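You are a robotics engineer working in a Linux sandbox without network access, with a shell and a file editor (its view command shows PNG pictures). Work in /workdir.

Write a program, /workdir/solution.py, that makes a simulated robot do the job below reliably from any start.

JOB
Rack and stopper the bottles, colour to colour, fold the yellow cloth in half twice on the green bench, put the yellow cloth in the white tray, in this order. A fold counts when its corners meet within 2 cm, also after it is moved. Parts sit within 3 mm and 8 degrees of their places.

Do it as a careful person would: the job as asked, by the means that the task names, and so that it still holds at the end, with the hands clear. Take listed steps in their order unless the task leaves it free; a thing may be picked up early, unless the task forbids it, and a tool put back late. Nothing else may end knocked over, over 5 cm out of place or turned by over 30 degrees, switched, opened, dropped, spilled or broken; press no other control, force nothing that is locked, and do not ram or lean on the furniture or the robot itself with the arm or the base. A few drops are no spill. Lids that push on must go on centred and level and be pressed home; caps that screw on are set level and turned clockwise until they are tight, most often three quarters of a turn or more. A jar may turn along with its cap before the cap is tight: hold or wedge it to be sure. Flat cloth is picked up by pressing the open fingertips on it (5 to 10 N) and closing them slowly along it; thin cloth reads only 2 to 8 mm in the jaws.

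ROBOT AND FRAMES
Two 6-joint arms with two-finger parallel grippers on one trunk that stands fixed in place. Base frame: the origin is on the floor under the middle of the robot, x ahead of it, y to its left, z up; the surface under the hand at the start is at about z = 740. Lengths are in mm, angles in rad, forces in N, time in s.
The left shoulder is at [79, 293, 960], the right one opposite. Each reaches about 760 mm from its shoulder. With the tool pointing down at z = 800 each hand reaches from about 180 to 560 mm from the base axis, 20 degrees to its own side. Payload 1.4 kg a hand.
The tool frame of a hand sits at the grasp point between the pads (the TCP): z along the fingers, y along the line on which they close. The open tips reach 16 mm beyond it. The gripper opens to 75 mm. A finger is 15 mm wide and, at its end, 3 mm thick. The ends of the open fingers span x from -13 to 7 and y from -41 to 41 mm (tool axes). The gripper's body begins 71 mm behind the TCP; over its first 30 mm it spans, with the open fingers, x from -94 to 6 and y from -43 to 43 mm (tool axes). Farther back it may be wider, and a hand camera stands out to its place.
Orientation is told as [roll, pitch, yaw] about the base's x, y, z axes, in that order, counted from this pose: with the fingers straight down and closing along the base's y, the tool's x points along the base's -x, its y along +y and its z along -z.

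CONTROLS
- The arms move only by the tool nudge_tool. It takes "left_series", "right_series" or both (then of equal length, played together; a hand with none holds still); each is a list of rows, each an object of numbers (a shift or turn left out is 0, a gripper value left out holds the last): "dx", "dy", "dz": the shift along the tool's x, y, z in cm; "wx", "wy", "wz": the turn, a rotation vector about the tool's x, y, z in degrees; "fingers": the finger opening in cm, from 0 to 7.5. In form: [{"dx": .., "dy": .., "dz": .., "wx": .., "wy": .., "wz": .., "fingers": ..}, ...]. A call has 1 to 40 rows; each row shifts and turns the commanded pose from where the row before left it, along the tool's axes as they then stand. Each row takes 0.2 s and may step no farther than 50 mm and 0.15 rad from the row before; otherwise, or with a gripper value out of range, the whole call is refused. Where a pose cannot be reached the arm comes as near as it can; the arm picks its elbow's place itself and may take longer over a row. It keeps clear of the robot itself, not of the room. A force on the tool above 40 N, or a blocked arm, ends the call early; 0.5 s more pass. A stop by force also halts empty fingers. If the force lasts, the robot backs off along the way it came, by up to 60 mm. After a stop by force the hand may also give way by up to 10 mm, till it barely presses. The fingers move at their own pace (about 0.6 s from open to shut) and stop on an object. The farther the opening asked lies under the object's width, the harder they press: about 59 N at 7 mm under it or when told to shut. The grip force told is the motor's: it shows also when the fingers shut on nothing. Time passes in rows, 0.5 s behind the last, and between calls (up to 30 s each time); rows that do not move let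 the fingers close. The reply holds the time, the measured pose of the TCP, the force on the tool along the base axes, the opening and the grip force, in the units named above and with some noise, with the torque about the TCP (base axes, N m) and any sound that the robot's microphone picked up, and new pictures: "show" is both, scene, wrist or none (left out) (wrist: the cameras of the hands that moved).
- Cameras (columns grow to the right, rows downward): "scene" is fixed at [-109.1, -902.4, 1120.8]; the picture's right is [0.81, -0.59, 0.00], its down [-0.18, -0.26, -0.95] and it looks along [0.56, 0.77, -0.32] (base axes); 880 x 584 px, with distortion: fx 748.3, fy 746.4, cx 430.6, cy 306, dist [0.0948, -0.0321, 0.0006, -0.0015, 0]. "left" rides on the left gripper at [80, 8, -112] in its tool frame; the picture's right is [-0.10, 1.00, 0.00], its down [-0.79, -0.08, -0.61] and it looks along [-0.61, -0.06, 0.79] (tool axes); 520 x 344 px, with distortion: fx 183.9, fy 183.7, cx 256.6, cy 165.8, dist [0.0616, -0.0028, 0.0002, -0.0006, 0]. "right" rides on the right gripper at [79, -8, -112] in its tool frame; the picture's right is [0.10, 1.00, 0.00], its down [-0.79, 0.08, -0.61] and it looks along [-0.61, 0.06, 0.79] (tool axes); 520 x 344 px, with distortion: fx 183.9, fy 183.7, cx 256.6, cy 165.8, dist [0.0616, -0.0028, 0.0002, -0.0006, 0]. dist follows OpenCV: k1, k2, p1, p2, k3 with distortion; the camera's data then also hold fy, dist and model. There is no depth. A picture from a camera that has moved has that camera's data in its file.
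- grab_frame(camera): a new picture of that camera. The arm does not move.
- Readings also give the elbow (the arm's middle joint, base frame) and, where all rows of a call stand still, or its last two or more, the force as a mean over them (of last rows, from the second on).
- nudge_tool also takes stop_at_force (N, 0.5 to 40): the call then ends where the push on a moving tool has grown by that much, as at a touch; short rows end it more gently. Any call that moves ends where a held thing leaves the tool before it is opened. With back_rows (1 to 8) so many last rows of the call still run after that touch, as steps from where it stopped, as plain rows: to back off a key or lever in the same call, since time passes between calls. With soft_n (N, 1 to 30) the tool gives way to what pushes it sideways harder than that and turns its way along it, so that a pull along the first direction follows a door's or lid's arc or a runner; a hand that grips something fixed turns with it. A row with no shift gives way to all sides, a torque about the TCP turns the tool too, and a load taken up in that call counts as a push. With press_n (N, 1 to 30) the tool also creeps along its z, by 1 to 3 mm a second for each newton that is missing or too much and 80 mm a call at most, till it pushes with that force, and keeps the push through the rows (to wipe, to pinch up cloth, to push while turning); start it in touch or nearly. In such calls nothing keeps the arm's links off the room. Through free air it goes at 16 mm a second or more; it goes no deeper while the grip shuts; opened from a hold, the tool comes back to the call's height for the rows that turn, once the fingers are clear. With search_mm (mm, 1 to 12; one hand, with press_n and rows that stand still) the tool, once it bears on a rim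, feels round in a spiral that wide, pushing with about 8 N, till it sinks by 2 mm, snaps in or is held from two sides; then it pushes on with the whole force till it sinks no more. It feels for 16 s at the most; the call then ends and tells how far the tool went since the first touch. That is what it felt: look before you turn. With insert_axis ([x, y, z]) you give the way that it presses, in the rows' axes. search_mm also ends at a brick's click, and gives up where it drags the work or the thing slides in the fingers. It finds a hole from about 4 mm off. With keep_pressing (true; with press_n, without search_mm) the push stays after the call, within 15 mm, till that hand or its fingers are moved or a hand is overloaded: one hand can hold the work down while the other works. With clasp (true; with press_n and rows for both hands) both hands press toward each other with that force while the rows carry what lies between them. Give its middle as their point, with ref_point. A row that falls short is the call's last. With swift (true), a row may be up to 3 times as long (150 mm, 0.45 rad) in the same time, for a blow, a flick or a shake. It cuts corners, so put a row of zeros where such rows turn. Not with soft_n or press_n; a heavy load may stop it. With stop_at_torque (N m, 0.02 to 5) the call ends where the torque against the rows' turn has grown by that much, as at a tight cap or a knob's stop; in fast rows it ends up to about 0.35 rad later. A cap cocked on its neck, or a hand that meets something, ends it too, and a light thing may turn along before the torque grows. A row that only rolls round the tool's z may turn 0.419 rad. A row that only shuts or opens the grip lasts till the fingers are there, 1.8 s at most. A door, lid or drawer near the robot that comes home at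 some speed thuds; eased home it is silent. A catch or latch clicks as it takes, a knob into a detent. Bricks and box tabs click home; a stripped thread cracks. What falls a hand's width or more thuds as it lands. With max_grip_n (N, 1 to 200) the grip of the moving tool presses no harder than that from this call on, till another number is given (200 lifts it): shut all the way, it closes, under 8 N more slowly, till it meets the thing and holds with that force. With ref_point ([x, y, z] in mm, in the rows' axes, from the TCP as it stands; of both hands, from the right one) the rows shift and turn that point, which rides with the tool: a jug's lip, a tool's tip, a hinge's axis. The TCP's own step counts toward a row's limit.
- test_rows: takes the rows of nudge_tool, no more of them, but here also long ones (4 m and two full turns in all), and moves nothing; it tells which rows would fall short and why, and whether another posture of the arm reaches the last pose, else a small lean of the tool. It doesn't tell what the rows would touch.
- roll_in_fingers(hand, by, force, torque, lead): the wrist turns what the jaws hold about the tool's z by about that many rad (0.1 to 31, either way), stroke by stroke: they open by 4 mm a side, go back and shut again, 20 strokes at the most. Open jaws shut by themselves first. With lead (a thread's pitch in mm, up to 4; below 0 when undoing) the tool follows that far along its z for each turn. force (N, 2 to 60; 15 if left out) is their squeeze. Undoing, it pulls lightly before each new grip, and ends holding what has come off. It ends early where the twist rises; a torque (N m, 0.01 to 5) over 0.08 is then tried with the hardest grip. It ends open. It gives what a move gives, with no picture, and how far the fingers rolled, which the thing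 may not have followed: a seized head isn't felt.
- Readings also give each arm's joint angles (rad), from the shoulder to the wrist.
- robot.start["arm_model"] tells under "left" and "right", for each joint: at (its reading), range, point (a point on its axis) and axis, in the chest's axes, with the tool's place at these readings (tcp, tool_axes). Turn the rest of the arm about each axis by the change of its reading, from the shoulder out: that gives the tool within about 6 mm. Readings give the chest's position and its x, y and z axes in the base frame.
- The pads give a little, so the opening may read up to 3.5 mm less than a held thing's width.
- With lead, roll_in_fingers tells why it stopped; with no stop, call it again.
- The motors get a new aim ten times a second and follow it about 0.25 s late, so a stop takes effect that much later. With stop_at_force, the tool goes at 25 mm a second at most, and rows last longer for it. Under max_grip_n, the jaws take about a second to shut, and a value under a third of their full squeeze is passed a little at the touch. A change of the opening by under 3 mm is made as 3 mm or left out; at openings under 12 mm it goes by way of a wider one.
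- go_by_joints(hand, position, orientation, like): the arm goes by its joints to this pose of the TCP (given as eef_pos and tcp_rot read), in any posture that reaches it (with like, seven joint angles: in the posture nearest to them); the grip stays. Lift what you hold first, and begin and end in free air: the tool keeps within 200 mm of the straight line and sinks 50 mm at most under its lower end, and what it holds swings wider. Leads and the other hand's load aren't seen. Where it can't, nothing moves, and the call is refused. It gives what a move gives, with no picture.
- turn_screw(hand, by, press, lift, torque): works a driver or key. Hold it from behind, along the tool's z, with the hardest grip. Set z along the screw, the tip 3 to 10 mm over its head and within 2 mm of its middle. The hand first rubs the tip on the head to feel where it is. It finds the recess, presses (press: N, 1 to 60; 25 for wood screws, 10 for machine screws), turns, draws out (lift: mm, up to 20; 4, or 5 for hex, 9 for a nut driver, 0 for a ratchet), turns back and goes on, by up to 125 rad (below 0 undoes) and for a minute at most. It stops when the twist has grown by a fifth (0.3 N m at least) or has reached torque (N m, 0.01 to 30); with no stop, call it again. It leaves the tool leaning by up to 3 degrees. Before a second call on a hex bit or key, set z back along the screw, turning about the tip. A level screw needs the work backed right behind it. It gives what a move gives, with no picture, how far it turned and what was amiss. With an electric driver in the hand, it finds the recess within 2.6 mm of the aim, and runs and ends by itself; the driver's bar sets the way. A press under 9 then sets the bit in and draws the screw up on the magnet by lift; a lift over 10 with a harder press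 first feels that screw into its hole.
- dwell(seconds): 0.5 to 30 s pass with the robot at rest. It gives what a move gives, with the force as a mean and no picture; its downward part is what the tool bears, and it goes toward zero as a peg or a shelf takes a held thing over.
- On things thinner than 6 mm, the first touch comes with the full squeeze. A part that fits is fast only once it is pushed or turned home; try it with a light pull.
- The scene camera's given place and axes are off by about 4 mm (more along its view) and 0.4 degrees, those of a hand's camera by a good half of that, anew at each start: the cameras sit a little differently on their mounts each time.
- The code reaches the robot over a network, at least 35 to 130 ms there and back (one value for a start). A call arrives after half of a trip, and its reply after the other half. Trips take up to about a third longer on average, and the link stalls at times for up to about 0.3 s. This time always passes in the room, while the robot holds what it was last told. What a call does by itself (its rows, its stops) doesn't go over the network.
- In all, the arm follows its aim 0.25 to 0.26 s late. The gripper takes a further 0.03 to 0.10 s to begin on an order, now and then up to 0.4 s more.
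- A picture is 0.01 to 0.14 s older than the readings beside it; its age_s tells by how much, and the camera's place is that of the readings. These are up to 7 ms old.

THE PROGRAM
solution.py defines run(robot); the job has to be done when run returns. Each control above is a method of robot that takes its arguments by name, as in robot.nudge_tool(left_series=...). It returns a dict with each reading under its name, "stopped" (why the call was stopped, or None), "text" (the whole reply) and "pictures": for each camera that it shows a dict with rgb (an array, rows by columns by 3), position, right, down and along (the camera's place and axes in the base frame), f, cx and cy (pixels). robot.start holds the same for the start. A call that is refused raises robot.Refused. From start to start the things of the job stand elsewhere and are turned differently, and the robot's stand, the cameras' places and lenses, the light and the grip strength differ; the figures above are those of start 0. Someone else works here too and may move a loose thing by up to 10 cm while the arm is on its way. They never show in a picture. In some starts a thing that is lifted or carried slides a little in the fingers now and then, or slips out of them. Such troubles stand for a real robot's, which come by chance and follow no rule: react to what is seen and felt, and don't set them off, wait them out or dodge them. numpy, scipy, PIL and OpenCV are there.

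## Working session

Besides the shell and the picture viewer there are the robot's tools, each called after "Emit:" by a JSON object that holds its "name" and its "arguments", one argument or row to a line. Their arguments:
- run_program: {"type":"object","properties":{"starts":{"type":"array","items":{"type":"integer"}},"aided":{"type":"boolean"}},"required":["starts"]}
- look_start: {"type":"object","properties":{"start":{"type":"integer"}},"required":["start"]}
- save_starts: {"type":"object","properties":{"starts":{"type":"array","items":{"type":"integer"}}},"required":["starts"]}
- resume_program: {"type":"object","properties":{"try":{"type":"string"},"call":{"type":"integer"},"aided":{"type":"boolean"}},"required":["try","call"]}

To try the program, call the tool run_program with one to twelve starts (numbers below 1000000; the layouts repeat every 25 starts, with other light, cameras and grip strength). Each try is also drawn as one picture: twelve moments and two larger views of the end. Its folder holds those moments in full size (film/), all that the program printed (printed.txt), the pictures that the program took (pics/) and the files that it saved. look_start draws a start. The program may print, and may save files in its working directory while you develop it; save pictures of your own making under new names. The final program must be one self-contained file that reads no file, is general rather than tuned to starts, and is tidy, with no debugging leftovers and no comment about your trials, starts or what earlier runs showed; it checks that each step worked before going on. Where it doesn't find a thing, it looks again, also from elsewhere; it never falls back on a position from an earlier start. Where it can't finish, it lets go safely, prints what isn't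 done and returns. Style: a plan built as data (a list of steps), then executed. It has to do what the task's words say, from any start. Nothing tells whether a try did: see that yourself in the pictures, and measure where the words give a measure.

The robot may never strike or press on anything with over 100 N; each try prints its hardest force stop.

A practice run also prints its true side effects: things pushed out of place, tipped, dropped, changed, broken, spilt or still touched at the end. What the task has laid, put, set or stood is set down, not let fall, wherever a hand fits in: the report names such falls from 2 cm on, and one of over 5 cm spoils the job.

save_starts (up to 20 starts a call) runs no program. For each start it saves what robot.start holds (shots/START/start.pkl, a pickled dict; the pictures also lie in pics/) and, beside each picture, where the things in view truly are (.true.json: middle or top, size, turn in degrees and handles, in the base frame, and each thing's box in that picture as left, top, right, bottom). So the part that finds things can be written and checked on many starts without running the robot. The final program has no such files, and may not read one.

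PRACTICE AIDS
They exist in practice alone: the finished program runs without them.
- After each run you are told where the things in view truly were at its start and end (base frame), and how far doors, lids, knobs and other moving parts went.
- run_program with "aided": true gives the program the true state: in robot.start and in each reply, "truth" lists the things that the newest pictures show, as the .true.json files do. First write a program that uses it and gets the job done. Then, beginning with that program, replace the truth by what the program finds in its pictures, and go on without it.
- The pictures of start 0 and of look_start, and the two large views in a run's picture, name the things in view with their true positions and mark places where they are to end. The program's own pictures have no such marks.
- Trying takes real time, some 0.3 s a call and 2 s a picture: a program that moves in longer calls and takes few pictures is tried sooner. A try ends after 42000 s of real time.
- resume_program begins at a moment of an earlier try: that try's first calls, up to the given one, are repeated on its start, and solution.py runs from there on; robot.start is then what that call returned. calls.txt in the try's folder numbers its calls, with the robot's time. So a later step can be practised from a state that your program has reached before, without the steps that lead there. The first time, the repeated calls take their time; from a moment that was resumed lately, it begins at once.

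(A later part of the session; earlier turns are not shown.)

```bash
cd /workdir/dev; cat m7_plan.py; cat hooks.py; cat build.sh; cat c1.py
```

```text
# ---------------------------------------------------------------- the job

class Step(NamedTuple):
    name: str
    act: Callable
    check: Callable
    about: tuple = ()
    tries: int = 4


def check_parts_found(cell):
    if not all(thing.known for thing in parts(cell.world)):
        raise Trouble("not all parts were found")


PLAN = [
    Step("find the rack, the bottles and the stoppers", find_parts, check_parts_found, tries=2),
    *[Step(f"rack the {colour} bottle", fit, check_fit, (f"{colour} bottle",), 6) for colour in COLOURS],
    *[Step(f"stopper the {colour} bottle", fit, check_fit, (f"{colour} stopper",), 6) for colour in COLOURS],
    Step("find the cloth and the tray", find_cloth_and_tray, check_flat, tries=2),
    Step("fold the cloth in half", fold_lengthwise, check_halved),
    Step("fold the cloth in half again", fold_across, check_quartered),
    Step("put the cloth in the white tray", lay_in_tray, check_in_tray),
]


def let_go(cell):
    """Set down what the fingers hold, open them and lift the hands clear."""
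    for arm in cell.arms.values():
        if arm.push:
            cell.push([arm], 0)
    arm = cell.left
    if arm.load and fits(arm, arm.load.thing):
        set_down(cell)
    if arm.load:
        thing, fallen = arm.load.thing, np.r_[held_foot(arm)[:2], BENCH + TRAY_FLOOR]
        arm.load, thing.held = None, False
        cell.world.unseat(thing)
        cell.world.put(thing, fallen, 15, 2.0)
    for arm in cell.arms.values():
        if arm.pose[2, 3] < BENCH + 165:
            cell.grip([arm], min(arm.width + 22, 75))
            cell.rise(arm, BENCH + 170, step=15)


def attempt(cell, action, step):
    """Run a step's action or its check; after trouble, say so and let go. True if there was none."""
    try:
        action(cell, *step.about)
        return True
    except Trouble as trouble:
        print(f"Trying to {step.name}: {trouble}.")
    for _ in range(3):
        with suppress(Trouble):
            let_go(cell)
            break
    return False


def carry_out(cell, step):
    """Do a step until its check finds it done; True if it is."""
    for _ in range(step.tries):
        attempt(cell, step.act, step)
        if attempt(cell, step.check, step):
            return True
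    return False


def run(robot):
    cell, left_to_do = Cell(robot), list(PLAN)
    while left_to_do and carry_out(cell, left_to_do[0]):
        left_to_do.pop(0)
    with suppress(Trouble):
        cell.park(cell.left, cell.right)
    print("Not done: " + "; ".join(step.name for step in left_to_do) + "." if left_to_do else "The job is done.")


# ---- development only
import pickle, time, copy, sys, traceback, json
np.set_printoptions(suppress=True, linewidth=220, precision=1)
LOG = []; T0 = time.time()
def _caller():
    f = sys._getframe(2); names = []
    while f and len(names) < 5:
        n = f.f_code.co_name
        if n not in ('send', 'glide', '_send', '<listcomp>', 'run', 'main', '_observe') and not n.startswith('_'): names.append('%s:%d' % (n, f.f_lineno) if names else n)
        if n == 'run': break
        f = f.f_back
    return '<'.join(names[:3])
PAR = globals().get('PAR', {}); TRUE = {}; VERBOSE = [True]
def truth_list(r):
    t = r.get('truth') or []
    if isinstance(t, dict): t = [x for v in t.values() for x in (v if isinstance(v, list) else [v])]
    return [x for x in t if isinstance(x, dict) and 'name' in x]
def true_corners():
    t = TRUE['cloth']; return np.array(t['own_corners'], float)
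def spread():
    if 'cloth' not in TRUE: return ''
    C = true_corners(); return 'at %s rel %s FAR %.0f' % (C[3].astype(int), str((C - C[3])[:3].astype(int).tolist()).replace(' ', ''), max(np.linalg.norm(a - b) for a in C for b in C))
def rel(arm, thing=None):
    thing = thing or (arm.load and arm.load.thing)
    if not thing or 'bottle rack' not in TRUE: return ''
    t = TRUE.get(thing.colour + (' density bottle' if thing.kind == 'bottle' else ' stopper'))
    if t is None: return ''
    if thing.kind == 'bottle':
        r = TRUE['bottle rack']; a = np.radians(r['yaw'] + 90); k = ['black', 'blue', 'red'].index(thing.colour) - 1
        to = np.array(r['centre']) + turn([0, 0, a]) @ [5, 72 * k, 13]
    else: to = np.array(TRUE[thing.colour + ' density bottle']['centre']) + [0, 0, 39]
    return 'TRUE %s tilt %s' % (to - np.r_[t['centre'][:2], t['foot_top_z'][0]], t.get('tilt'))
def snap(cell, *arms):
    cell.send({arm: [{}] for arm in arms}, show='both'); freeze(cell)
_send0 = Cell.send
NCALL = [0]
def _send(self, rows, **o):
    NCALL[0] += 1
    failed = None
    try: _send0(self, rows, **o)
    except Trouble as t: failed = t; print('TROUBLE', str(t)[:150])
    r = self.reply
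    s = '#%d %.0fs %s' % (NCALL[0], r['time'], _caller())
    for a in rows:
        z = a.pose[:3, 2]
        s += ' %s%s t%.0f w%.1f F%s' % (a.side[0].upper(), a.pose[:3, 3], np.degrees(np.arccos(-z[2])), a.width, a.force.round())
        if a.load: s += ' foot%s' % held_foot(a)
    if r['stopped']: s += ' STOPPED ' + str(r['stopped'])
    extra = [l for l in r['text'].split('\n') if not l.startswith(('left_', 'right_', 'time', 'chest', 'left joints', 'right joints'))]
    print(s, ' | '.join(extra)[:300])
    for t in truth_list(r):
        old = TRUE.get(t['name']); TRUE[t['name']] = t
        if old and 'centre' in t and t['name'] != 'yellow cloth' and not any(a.load and a.load.thing.name == t['name'].replace('density ', '') for a in self.arms.values()):
            if np.linalg.norm(np.subtract(t['centre'], old['centre'])) > 2.5: print('   MOVED', t['name'], old['centre'], t['centre'], t.get('yaw'), t.get('tilt'))
    for t in truth_list(r):
        if t['name'] == 'yellow cloth':
            TRUE['cloth'] = t
            key = 'own_corners'
            line_ = '   CLOTH %s %s' % (np.array(t[key]).round().astype(int).tolist(), {k: v for k, v in t.items() if k not in (key, 'name', 'box', 'boxes', 'seen in')} if VERBOSE[0] else '')
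            if line_ != TRUE.get('last'): print(line_[:600])
            TRUE['last'] = line_; VERBOSE[0] = False; break
    LOG.append(('send', NCALL[0], {k: v for k, v in r.items() if k != 'pictures'}, {a.side: (a.pose, a.command) for a in self.arms.values()}, r.get('pictures', {}) if o.get('show') == 'both' else {}))
    freeze(self)
    if failed: raise failed
Cell.send = _send
_observe0 = World.observe
def _all(o): return dict(o.things, **{c.name: c for c in o.corners})
def _plain(o):
    return dict(extra=(o.cloth_edge, o.flat_size, o.cloth_rim), state=o.state.copy(), cover=o.cover.copy(), mounted=[a.side for a in o.mounted], last={a.side: v for a, v in o.last.items()},
        things={n: {k: (v.name if isinstance(v, Thing) else copy.deepcopy(v)) for k, v in vars(t).items() if k != 'place'} for n, t in _all(o).items()},
        arms={s: dict(q=a.q, read=a.read, width=a.width, load=a.load and (a.load.thing.name, a.load.frame.copy(), a.load.cover.copy())) for s, a in o.arms.items()})
def _observe(self, arm, picture, *a, **k):
    LOG.append(('look', NCALL[0], arm.side, picture, _plain(self), a))
    before = arm.pose; v = _observe0(self, arm, picture, *a, **k); g = gap(before, arm.pose)
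    print('   seen', ''.join('X' if t.seen else '.' for t in self.things.values()), ' '.join(('%s%s' % ('*' * c.seen, (c.foot - [0, 0, BENCH]).round().astype(int))) if c.known else '-' for c in self.corners) if a and 'corner' in a[0] else '', 'corr', g[:3], np.degrees(g[3:]),
          ('load %s%s %s ax %s' % (arm.load.seen, ' SLID' * arm.load.slid, arm.load.frame[:3, 3], np.degrees((arm.pose @ arm.load.frame)[:2, 2]))) if arm.load else '')
    return v
World.observe = _observe
FROZEN = {}
def freeze(cell):
    d = _plain(cell.world)
    d['armvars'] = {s: copy.deepcopy({k: v for k, v in vars(a).items() if k not in ('error', 'load')}) for s, a in cell.arms.items()}
    d['true'] = dict(TRUE); d['n'] = NCALL[0]
    FROZEN[NCALL[0]] = d
def thaw(robot):
    import base64, zlib
    p, start = pickle.loads(zlib.decompress(base64.b64decode(SNAPSHOT)))
    class R0: pass
    r0 = R0(); r0.start = start; cell = Cell(r0); cell.robot = robot; cell.reply = robot.start; W = cell.world; arms = cell.arms
    W.cloth_edge, W.flat_size, W.cloth_rim = (*p['extra'], None)[:3]
    W.state[:] = p['state']; W.cover = p['cover'].copy(); W.mounted = {arms[s] for s in p['mounted']}; W.last = {arms[s]: v for s, v in p['last'].items()}
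    for n, d in p['things'].items():
        for k, v in d.items(): setattr(_all(W)[n], k, W[v] if k in ('seat', 'guest') and v else v)
    for s, a in arms.items():
        vars(a).update(p['armvars'][s]); d = p['arms'][s]
        if d['load']: a.load = Load(W[d['load'][0]], d['load'][1].copy()); a.load.cover = d['load'][2].copy()
    TRUE.update(p['true']); NCALL[0] = p['n']; LOG[0] = ('start', 0, start)
    return cell
for _name in ('glide', 'grip', 'look_both'):
    def _wrap(f):
        def _g(self, *a, **k):
            freeze(self); r = f(self, *a, **k); freeze(self); return r
        return _g
    setattr(Cell, _name, _wrap(getattr(Cell, _name)))
def _after(name, say):
    f = globals()[name]
    def _g(cell, *a, **k):
        try: return f(cell, *a, **k)
        finally:
            try: say(cell, *a)
            except Exception as e: print('hook', name, repr(e)[:60])
    globals()[name] = _g
    PLAN[:] = [s._replace(check=_g) if s.check is f else s for s in PLAN]
_after('check_halved', lambda c: print('RESULT half', cloth_size(c.world), cloth_heading(c.world), spread()))
_after('check_quartered', lambda c: print('RESULT quarter', [0], bearing(c.world.cloth[1] - c.world.cloth[0]), spread()))
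_after('check_in_tray', lambda c: print('RESULT end', spread()))
_after('scoop', lambda c, *a: print('RESULT scoop', c.right.width, spread()))
_after('check_fit', lambda c, n: print('RESULT released', n, c.world[n].seen, c.world[n].foot - c.world[n].seat.foot, rel(c.left, c.world[n])))
_ridge0 = raise_ridge
def raise_ridge(cell, arm):
    if 'cloth' in TRUE: TRUE['flat'] = true_corners(); print('RESULT inset', (TRUE['flat'][:, :2] - tip_of(arm)[:2]).round().tolist())
    z = tip_of(arm); _ridge0(cell, arm)
    if 'cloth' in TRUE: print('RESULT stage', arm.width, tip_of(arm) - z, (true_corners() - TRUE['flat'])[:, :2].round().astype(int).tolist())
_shut0 = shut_on_cloth
def shut_on_cloth(cell, arms):
    second = sys._getframe(1).f_code.co_name == 'lay_across' and 'cloth' in TRUE
    if second: t0 = TRUE.get('flat', true_corners())
    _shut0(cell, arms)
    if second: print('RESULT pinch 2 [[0]]', cell.right.width, 10, 'true', (true_corners() - t0)[:, :2].round().astype(int).tolist())
    else: print('RESULT shut', [a.width for a in arms])
_carry0 = carry_out
def carry_out(cell, step):
    print('=====', step.name); return _carry0(cell, step)
def go_on(cell, first, last=None):
    for step in PLAN[first:last]:
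        if not carry_out(cell, step): print('FAILED'); return
def run(robot):
    LOG.append(('start', 0, robot.start))
    try: main(robot)
    except Exception: traceback.print_exc(file=sys.stdout)
    finally:
        pickle.dump(LOG, open('log.pkl', 'wb')); pickle.dump(FROZEN, open('frozen.pkl', 'wb')); print('real time %.0f' % (time.time() - T0))
        print('\n' * 3000)
#!/bin/bash
# build.sh final | build.sh "tail files" [run call]
cd /workdir/dev
if [ "$1" = final ]; then cat m[0-9]_*.py > ../solution.py
else (cat m[0-9]_*.py | sed 's/^def run(robot):/def main(robot):/'; cat hooks.py $1) > ../solution.py; fi
if [ -n "$2" ]; then python3 - $2 $3 >> ../solution.py <<'P'
import sys,pickle,glob,zlib,base64
d=glob.glob('/workdir/runs/%s*'%sys.argv[1])[0]; s=dict(pickle.load(open(d+'/log.pkl','rb'))[0][2]); s.pop('pictures',None)
print('SNAPSHOT = %r'%base64.b64encode(zlib.compress(pickle.dumps((pickle.load(open(d+'/frozen.pkl','rb'))[int(sys.argv[2])],s)))).decode())
P
fi
python3 -m py_compile ../solution.py && wc -l ../solution.py; date
def main(robot):
    cell = Cell(robot); find_parts(cell); go_on(cell, 7)
```

```bash
cd /workdir/dev; cat m1_base.py m4_motion.py
```

```text
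"""Rack and stopper three bottles, fold a cloth twice and lay it in a tray."""
from contextlib import suppress
from typing import Callable, NamedTuple

import cv2
import numpy as np
from scipy.ndimage import gaussian_filter1d, map_coordinates
from scipy.spatial.transform import Rotation

BENCH = 740.0
UP = np.array([0.0, 0.0, 1.0])
FINGERS_DOWN = np.diag([-1.0, 1.0, -1.0])
SIDES = ("left", "right")
COLOURS = ("red", "blue", "black")


class Trouble(Exception):
    """A step did not work out."""


# ---------------------------------------------------------------- geometry

def turn(vector):
    return cv2.Rodrigues(np.array(vector, float))[0]


def turn_of(matrix):
    return Rotation.from_matrix(matrix).as_rotvec()


def pose(position, axes=np.eye(3)):
    frame = np.eye(4)
    frame[:3, :3], frame[:3, 3] = axes, position
    return frame


def inverse(frame):
    return pose(-frame[:3, :3].T @ frame[:3, 3], frame[:3, :3].T)


def apply(frame, points):
    return np.asarray(points, float) @ frame[:3, :3].T + frame[:3, 3]


def shifted(frame, shift, rotation=(0, 0, 0)):
    """The frame moved, and turned about its own origin, in the outer axes."""
    return pose(frame[:3, 3] + shift, turn(rotation) @ frame[:3, :3])


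def gap(a, b):
    """Shift and turn that lead from frame a to frame b."""
    return np.r_[b[:3, 3] - a[:3, 3], turn_of(b[:3, :3] @ a[:3, :3].T)]


def unit(vectors):
    return vectors / np.maximum(np.linalg.norm(vectors, axis=-1, keepdims=True), 1e-9)


def bearing(vector):
    return float(np.degrees(np.arctan2(vector[1], vector[0])))


def aim(tilt, heading, roll=0.0):
    """Tool axes with the fingers leaning toward a heading and, by roll, to its left; they close across it."""
    return Rotation.from_euler("yxz", [-tilt, roll, heading], degrees=True).as_matrix() @ FINGERS_DOWN


def toward(heading):
    return np.array([np.cos(np.radians(heading)), np.sin(np.radians(heading))])


def circle(radius, height, angles):
    return np.c_[radius * np.cos(angles), radius * np.sin(angles), np.full(len(angles), height)]


def line(a, b, step=30.0, rows=None):
    """Poses from a to b, about a step apart, that ease in and out."""
    way = gap(a, b)
    length = max(np.linalg.norm(way[:3]), 300 * np.linalg.norm(way[3:]))
    rows = rows or int(np.ceil(1.3 * length / step)) + 1
    time = np.arange(1, rows + 1) / rows
    share = 0.4 * time + 0.6 * time * time * (3 - 2 * time)
    return [shifted(a, s * way[:3], s * way[3:]) for s in share]


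# ---------------------------------------------------------------- arms

class Arm:
    """One arm: its joints, what its readings are off by, and how it trails its command."""

    JOINTS = [0, 1, 3, 4, 5, 6]
    OFFSET, SAG, BASE, SLACK, MOUNT = slice(0, 6), slice(6, 9), slice(9, 15), slice(15, 21), slice(21, 27)
    SPREAD = np.r_[np.radians([1.5, 2, 2, 4, 2.5, 2.5]), np.radians([0.7, 0.7, 0.7]),
                   5, 5, 6, np.radians([0.7, 0.7, 0.3]),
                   1.2, 1.2, 1.2, np.radians([0.3, 0.3, 0.3]),
                   1.5, 1.5, 1.5, np.radians([0.2, 0.2, 0.2])]
    STIFFNESS = np.array([80e3, 80e3, 80e3, 40e3, 10e3, 10e3])
    FRICTION = np.radians([0.28, 0.75, 0.75, 0.55, 0.35, 0.35])

    def __init__(self, side, start):
        model = start["arm_model"][side]
        chest = pose(start["chest position"], np.array(start["chest axes"]).T)
        self.side = side
        self.home = np.array(model["at"])[self.JOINTS]
        self.range = np.array(model["range"])[self.JOINTS]
        self.points = apply(chest, np.array(model["point"])[self.JOINTS])
        self.axes = unit(np.array(model["axis"])[self.JOINTS] @ chest[:3, :3].T)
        self.tool = chest @ pose(model["tcp"], Rotation.from_matrix(np.array(model["tool_axes"]).T).as_matrix())
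        self.base = self.points[0]
        self.error = np.zeros(len(self.SPREAD))
        # The readings are nearly right in position in the middle of the reach, whatever the joints' offsets.
        middle = pose(self.base + [400, 0, -100], FINGERS_DOWN)
        self.trim = np.c_[self.jacobian(self.solve(middle, self.home)[0])[1][:3],
                          np.cross(np.eye(3), middle[:3, 3] - self.base).T]
        self.lag = np.array([-self.FRICTION, self.FRICTION])
        self.take(start)
        self.command = self.accepted = self.read
        self.lead = np.zeros(6)
        self.adrift = False
        self.push = self.push_wanted = 0.0
        self.load = None

    def take(self, reply):
        side = self.side
        self.q = np.array(reply[side + "_joint angles"])[self.JOINTS]
        self.read = pose(reply[side + "_eef_pos"],
                         Rotation.from_euler("xyz", reply[side + "_tcp_rot"]).as_matrix() @ FINGERS_DOWN)
        self.q = self.solve(self.read, self.q)[0]
        self.width = reply[side + "_grip_width"]
        self.force = np.array(reply[side + "_contact_force"])

    def chain(self, q):
        """The tool's pose at these joint angles, and each joint's point and axis."""
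        frame, points, axes = np.eye(4), [], []
        for point, axis, angle in zip(self.points, self.axes, q - self.home):
            points.append(frame[:3, :3] @ point + frame[:3, 3])
            axes.append(frame[:3, :3] @ axis)
            rotation = turn(axis * angle)
            frame = frame @ pose(point - rotation @ point, rotation)
        return frame @ self.tool, np.array(points), np.array(axes)

    def jacobian(self, q):
        tool, points, axes = self.chain(q)
        return tool, np.vstack([np.cross(axes, tool[:3, 3] - points).T, axes.T])

    def solve(self, goal, q):
        """Joint angles that read as this pose, and how far they fall short."""
        weight = np.array([1, 1, 1, 200, 200, 200])
        for _ in range(40):
            tool, jacobian = self.jacobian(q)
            miss = gap(tool, goal) * weight
            if np.linalg.norm(miss) < 0.02:
                break
            jacobian = jacobian * weight[:, None]
            change = jacobian.T @ np.linalg.solve(jacobian @ jacobian.T + 20 * np.eye(6), miss)
            q = np.clip(q + change * min(1, 0.3 / np.abs(change).max()), *self.range.T)
        return q, np.linalg.norm(miss)

    def truly(self, q, error=None):
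        """Where the tool truly is when the joints read q."""
        error = self.error if error is None else error
        tool, points, _ = self.chain(q)
        outward = unit((points[3] - self.base) * [1, 1, 0])
        levers = np.array([(points[3] - points[1]) / 400, (points[2] - points[3]) / 250,
                           (points[3] - tool[:3, 3]) / 150]) @ outward
        sag = np.r_[0, levers * error[self.SAG], 0, 0]
        tool = self.chain(q + error[self.OFFSET] + sag)[0]
        base, slack = error[self.BASE], error[self.SLACK]
        trim = self.trim @ np.r_[error[self.OFFSET], base[3:]]
        tool = pose(self.base + base[:3] - trim, turn(base[3:])) @ pose(-self.base) @ tool
        return shifted(tool, slack[:3], slack[3:])

    @property
    def pose(self):
        return self.truly(self.q)

    def joints_for(self, goal, q=None):
        """Joint readings at which the tool truly has this pose, and how far they fall short."""
        q, miss = self.q if q is None else q, 0.0
        for _ in range(3):
            q, miss = self.solve(self.chain(q)[0] @ inverse(self.truly(q)) @ goal, q)
        return q, miss

    def room(self, goal):
        """How far, in degrees, the joints stay from their limits and from a stretched elbow."""
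        seed = self.home.copy()
        seed[0] = self.axes[0, 2] * np.radians(self.heading_to(goal[:3, 3]))
        q, miss = self.joints_for(goal, seed)
        if miss > 1:
            return -miss
        return float(np.degrees(min(np.min(q - self.range[:, 0]), np.min(self.range[:, 1] - q), q[2] - 0.35)))

    def heading_to(self, point):
        return bearing(np.asarray(point)[:2] - self.base[:2])

    def rows_to(self, postures, leads):
        """Rows for nudge_tool that command these postures, with the push changing evenly to the one wanted."""
        rows, command = [], self.command
        pushes = np.linspace(self.push, self.push_wanted, len(postures) + 1)[1:]
        self.push = self.push_wanted
        for q, lead, push in zip(postures, leads, pushes):
            goal = self.chain(q + lead - push * self.jacobian(q)[1][2] / self.STIFFNESS)[0]
            step = inverse(command) @ goal
            shift, rotation = step[:3, 3], turn_of(step[:3, :3])
            excess = max(np.linalg.norm(shift) / 49, np.linalg.norm(rotation) / 0.147, 1)
            shift, rotation = shift / excess, rotation / excess
            command = command @ pose(shift, turn(rotation))
            rows.append(dict(zip(("dx", "dy", "dz", "wx", "wy", "wz"),
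                                 map(float, np.r_[shift / 10, np.degrees(rotation)]))))
        self.command = command
        return rows

    def plan(self, path):
        """Postures along a path, each with the lead that makes up for the joints' friction."""
        postures, leads, q, lead = [], [], self.q, self.lead
        for goal in path:
            last, (q, miss) = q, self.joints_for(goal, q)
            if miss > 2 or q[2] < min(0.45, last[2]):
                raise Trouble(f"the {self.side} arm cannot reach {goal[:3, 3].round()}")
            share = np.minimum(np.abs(q - last) / np.radians(0.15), 1)
            lead = lead + share * (np.where(q > last, self.lag[1], self.lag[0]) - lead)
            postures.append(q)
            leads.append(lead)
        return postures, leads

    def stretch(self):
        """How far each joint's command lies beyond its reading."""
        return self.solve(self.command, self.q)[0] - self.q

    def learn(self, motion):
        """Note how the joints trailed in a free move that ended with this motion."""
        if self.adrift:
            self.command, self.adrift = self.chain(self.q + self.lead)[0], False
        stretch = self.stretch()
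        for joint in np.flatnonzero(np.abs(motion) > np.radians(0.4)):
            way = int(motion[joint] > 0)
            change = np.clip(stretch[joint] - self.lag[way, joint], -0.012, 0.012)
            self.lag[way, joint] += 0.5 * change
            self.lag[1 - way, joint] += 0.15 * change


# ---------------------------------------------------------------- moving and looking

class Cell:
    """The robot with its two arms and what it knows of the bench."""

    def __init__(self, robot):
        self.robot = robot
        self.arms = {side: Arm(side, robot.start) for side in SIDES}
        self.left, self.right = self.arms["left"], self.arms["right"]
        self.world = World(self.arms)
        self.reply = robot.start

    def send(self, rows, **options):
        """Play the rows of each arm to their end."""
        try:
            self.reply = self.robot.nudge_tool(**{arm.side + "_series": series for arm, series in rows.items()},
                                               **options)
        except self.robot.Refused as refusal:
            for arm in rows:
                arm.command = arm.accepted
            raise Trouble(f"a move was refused ({refusal})") from refusal
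        for arm in self.arms.values():
            arm.take(self.reply)
        astray = any(np.linalg.norm(gap(arm.read, arm.command)[:3]) > 60 + 3 * arm.push for arm in rows)
        failure = self.reply["stopped"] or (astray or "out of reach" in self.reply["text"]) and "a move fell short"
        for arm in rows:
            if failure:
                arm.command, arm.lead, arm.adrift = arm.read, np.zeros(6), True
                arm.push = arm.push_wanted = 0.0
            arm.accepted = arm.command
        if failure:
            raise Trouble(failure)

    def glide(self, paths, fingers=None, free=True, **options):
        """Lead the tools along paths of equal length, one pose to a row."""
        plans = {arm: arm.plan(path) for arm, path in paths.items()}
        starts = {arm: arm.q for arm in paths}
        count = len(next(iter(paths.values())))
        for first in range(0, count, 40):
            rows = {}
            for arm, (postures, leads) in plans.items():
                rows[arm] = arm.rows_to(postures[first:first + 40], leads[first:first + 40])
                arm.lead = leads[first + len(rows[arm]) - 1]
                if fingers is not None:
                    rows[arm][0]["fingers"] = fingers / 10
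            self.send(rows, **options)
        for arm, (postures, _) in plans.items():
            if free:
                arm.learn(postures[-1] - (postures[-4] if count > 3 else starts[arm]))

    def move_both(self, goals, step=30.0, rows=None, **options):
        rows = rows or max(len(line(arm.pose, goal, step)) for arm, goal in goals.items())
        self.glide({arm: line(arm.pose, goal, rows=rows) for arm, goal in goals.items()}, **options)

    def park(self, *arms):
        """Lift these hands and take them to their own sides, out of the way."""
        for arm in arms:
            self.rise(arm, BENCH + 170)
        self.move_both({arm: pose([arm.base[0] + 250, 1.05 * arm.base[1], BENCH + 200], aim(15, 0)) for arm in arms},
                       step=40, fingers=75)

    def move(self, arm, *goals, step=30.0, **options):
        path = [arm.pose]
        for goal in goals:
            path += line(path[-1], goal, step)
        self.glide({arm: path[1:]}, **options)

    def land(self, arm, goal, lift=18.0):
        """Come down on a pose by the same way every time, so that the joints trail alike."""
        aside = 5 * np.cross(UP, unit((goal[:3, 3] - arm.base) * [1, 1, 0]))
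        self.move(arm, shifted(goal, UP * lift + aside), shifted(goal, UP * lift * 0.6), goal, step=9, free=False)
        self.steady(arm)

    def steady(self, arm):
        """Take the strain off the joints, so that they do not creep on."""
        arm.lead = arm.lag.mean(0)
        self.send({arm: arm.rows_to([arm.q], [arm.lead])})

    def grip(self, arms, opening, rows=2, **options):
        self.send({arm: [{"fingers": opening / 10}] + [{}] * rows for arm in arms}, **options)

    def look(self, arm, kinds=("ring", "bottle", "stopper")):
        return self.look_both([arm], kinds)[0]

    def look_both(self, arms, kinds):
        self.send({arm: [{}] for arm in arms}, show="wrist")
        return [self.world.observe(arm, self.reply["pictures"][arm.side], kinds) for arm in arms]

    def push(self, arms, force):
        """Press down with this force from where the tools are."""
        for arm in arms:
            arm.push_wanted = force
        count = 3 + int(max(abs(force - arm.push) for arm in arms) / 4)
        self.send({arm: arm.rows_to([arm.q] * count, [arm.lead] * count) for arm in arms})

    def trace(self, stations, step=10.0, **options):
        """Lead the tools at an even pace through stations, each a pose for every arm."""
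        paths = {arm: [arm.pose] for arm in stations[0]}
        for station in stations:
            ways = {arm: gap(paths[arm][-1], goal) for arm, goal in station.items()}
            length = max(max(np.linalg.norm(way[:3]), 200 * np.linalg.norm(way[3:])) for way in ways.values())
            shares = np.linspace(0, 1, max(2, int(np.ceil(length / step))) + 1)[1:]
            for arm, way in ways.items():
                paths[arm] += [shifted(paths[arm][-1], share * way[:3], share * way[3:]) for share in shares]
        self.glide({arm: path[1:] for arm, path in paths.items()}, **options)

    def rise(self, arm, height, **options):
        """Go up to this height of the tool, if it is lower; at full reach, draw back on the way."""
        goal = shifted(arm.pose, UP * (height - arm.pose[2, 3]))
        if arm.pose[2, 3] < height - 3:
            outward = unit((goal[:3, 3] - arm.base) * [1, 1, 0])
            for _ in range(8):
                if arm.room(goal) < 10:
                    goal = shifted(goal, -5 * outward, 0.06 * np.cross(outward, UP))
            self.move(arm, goal, **options)
```

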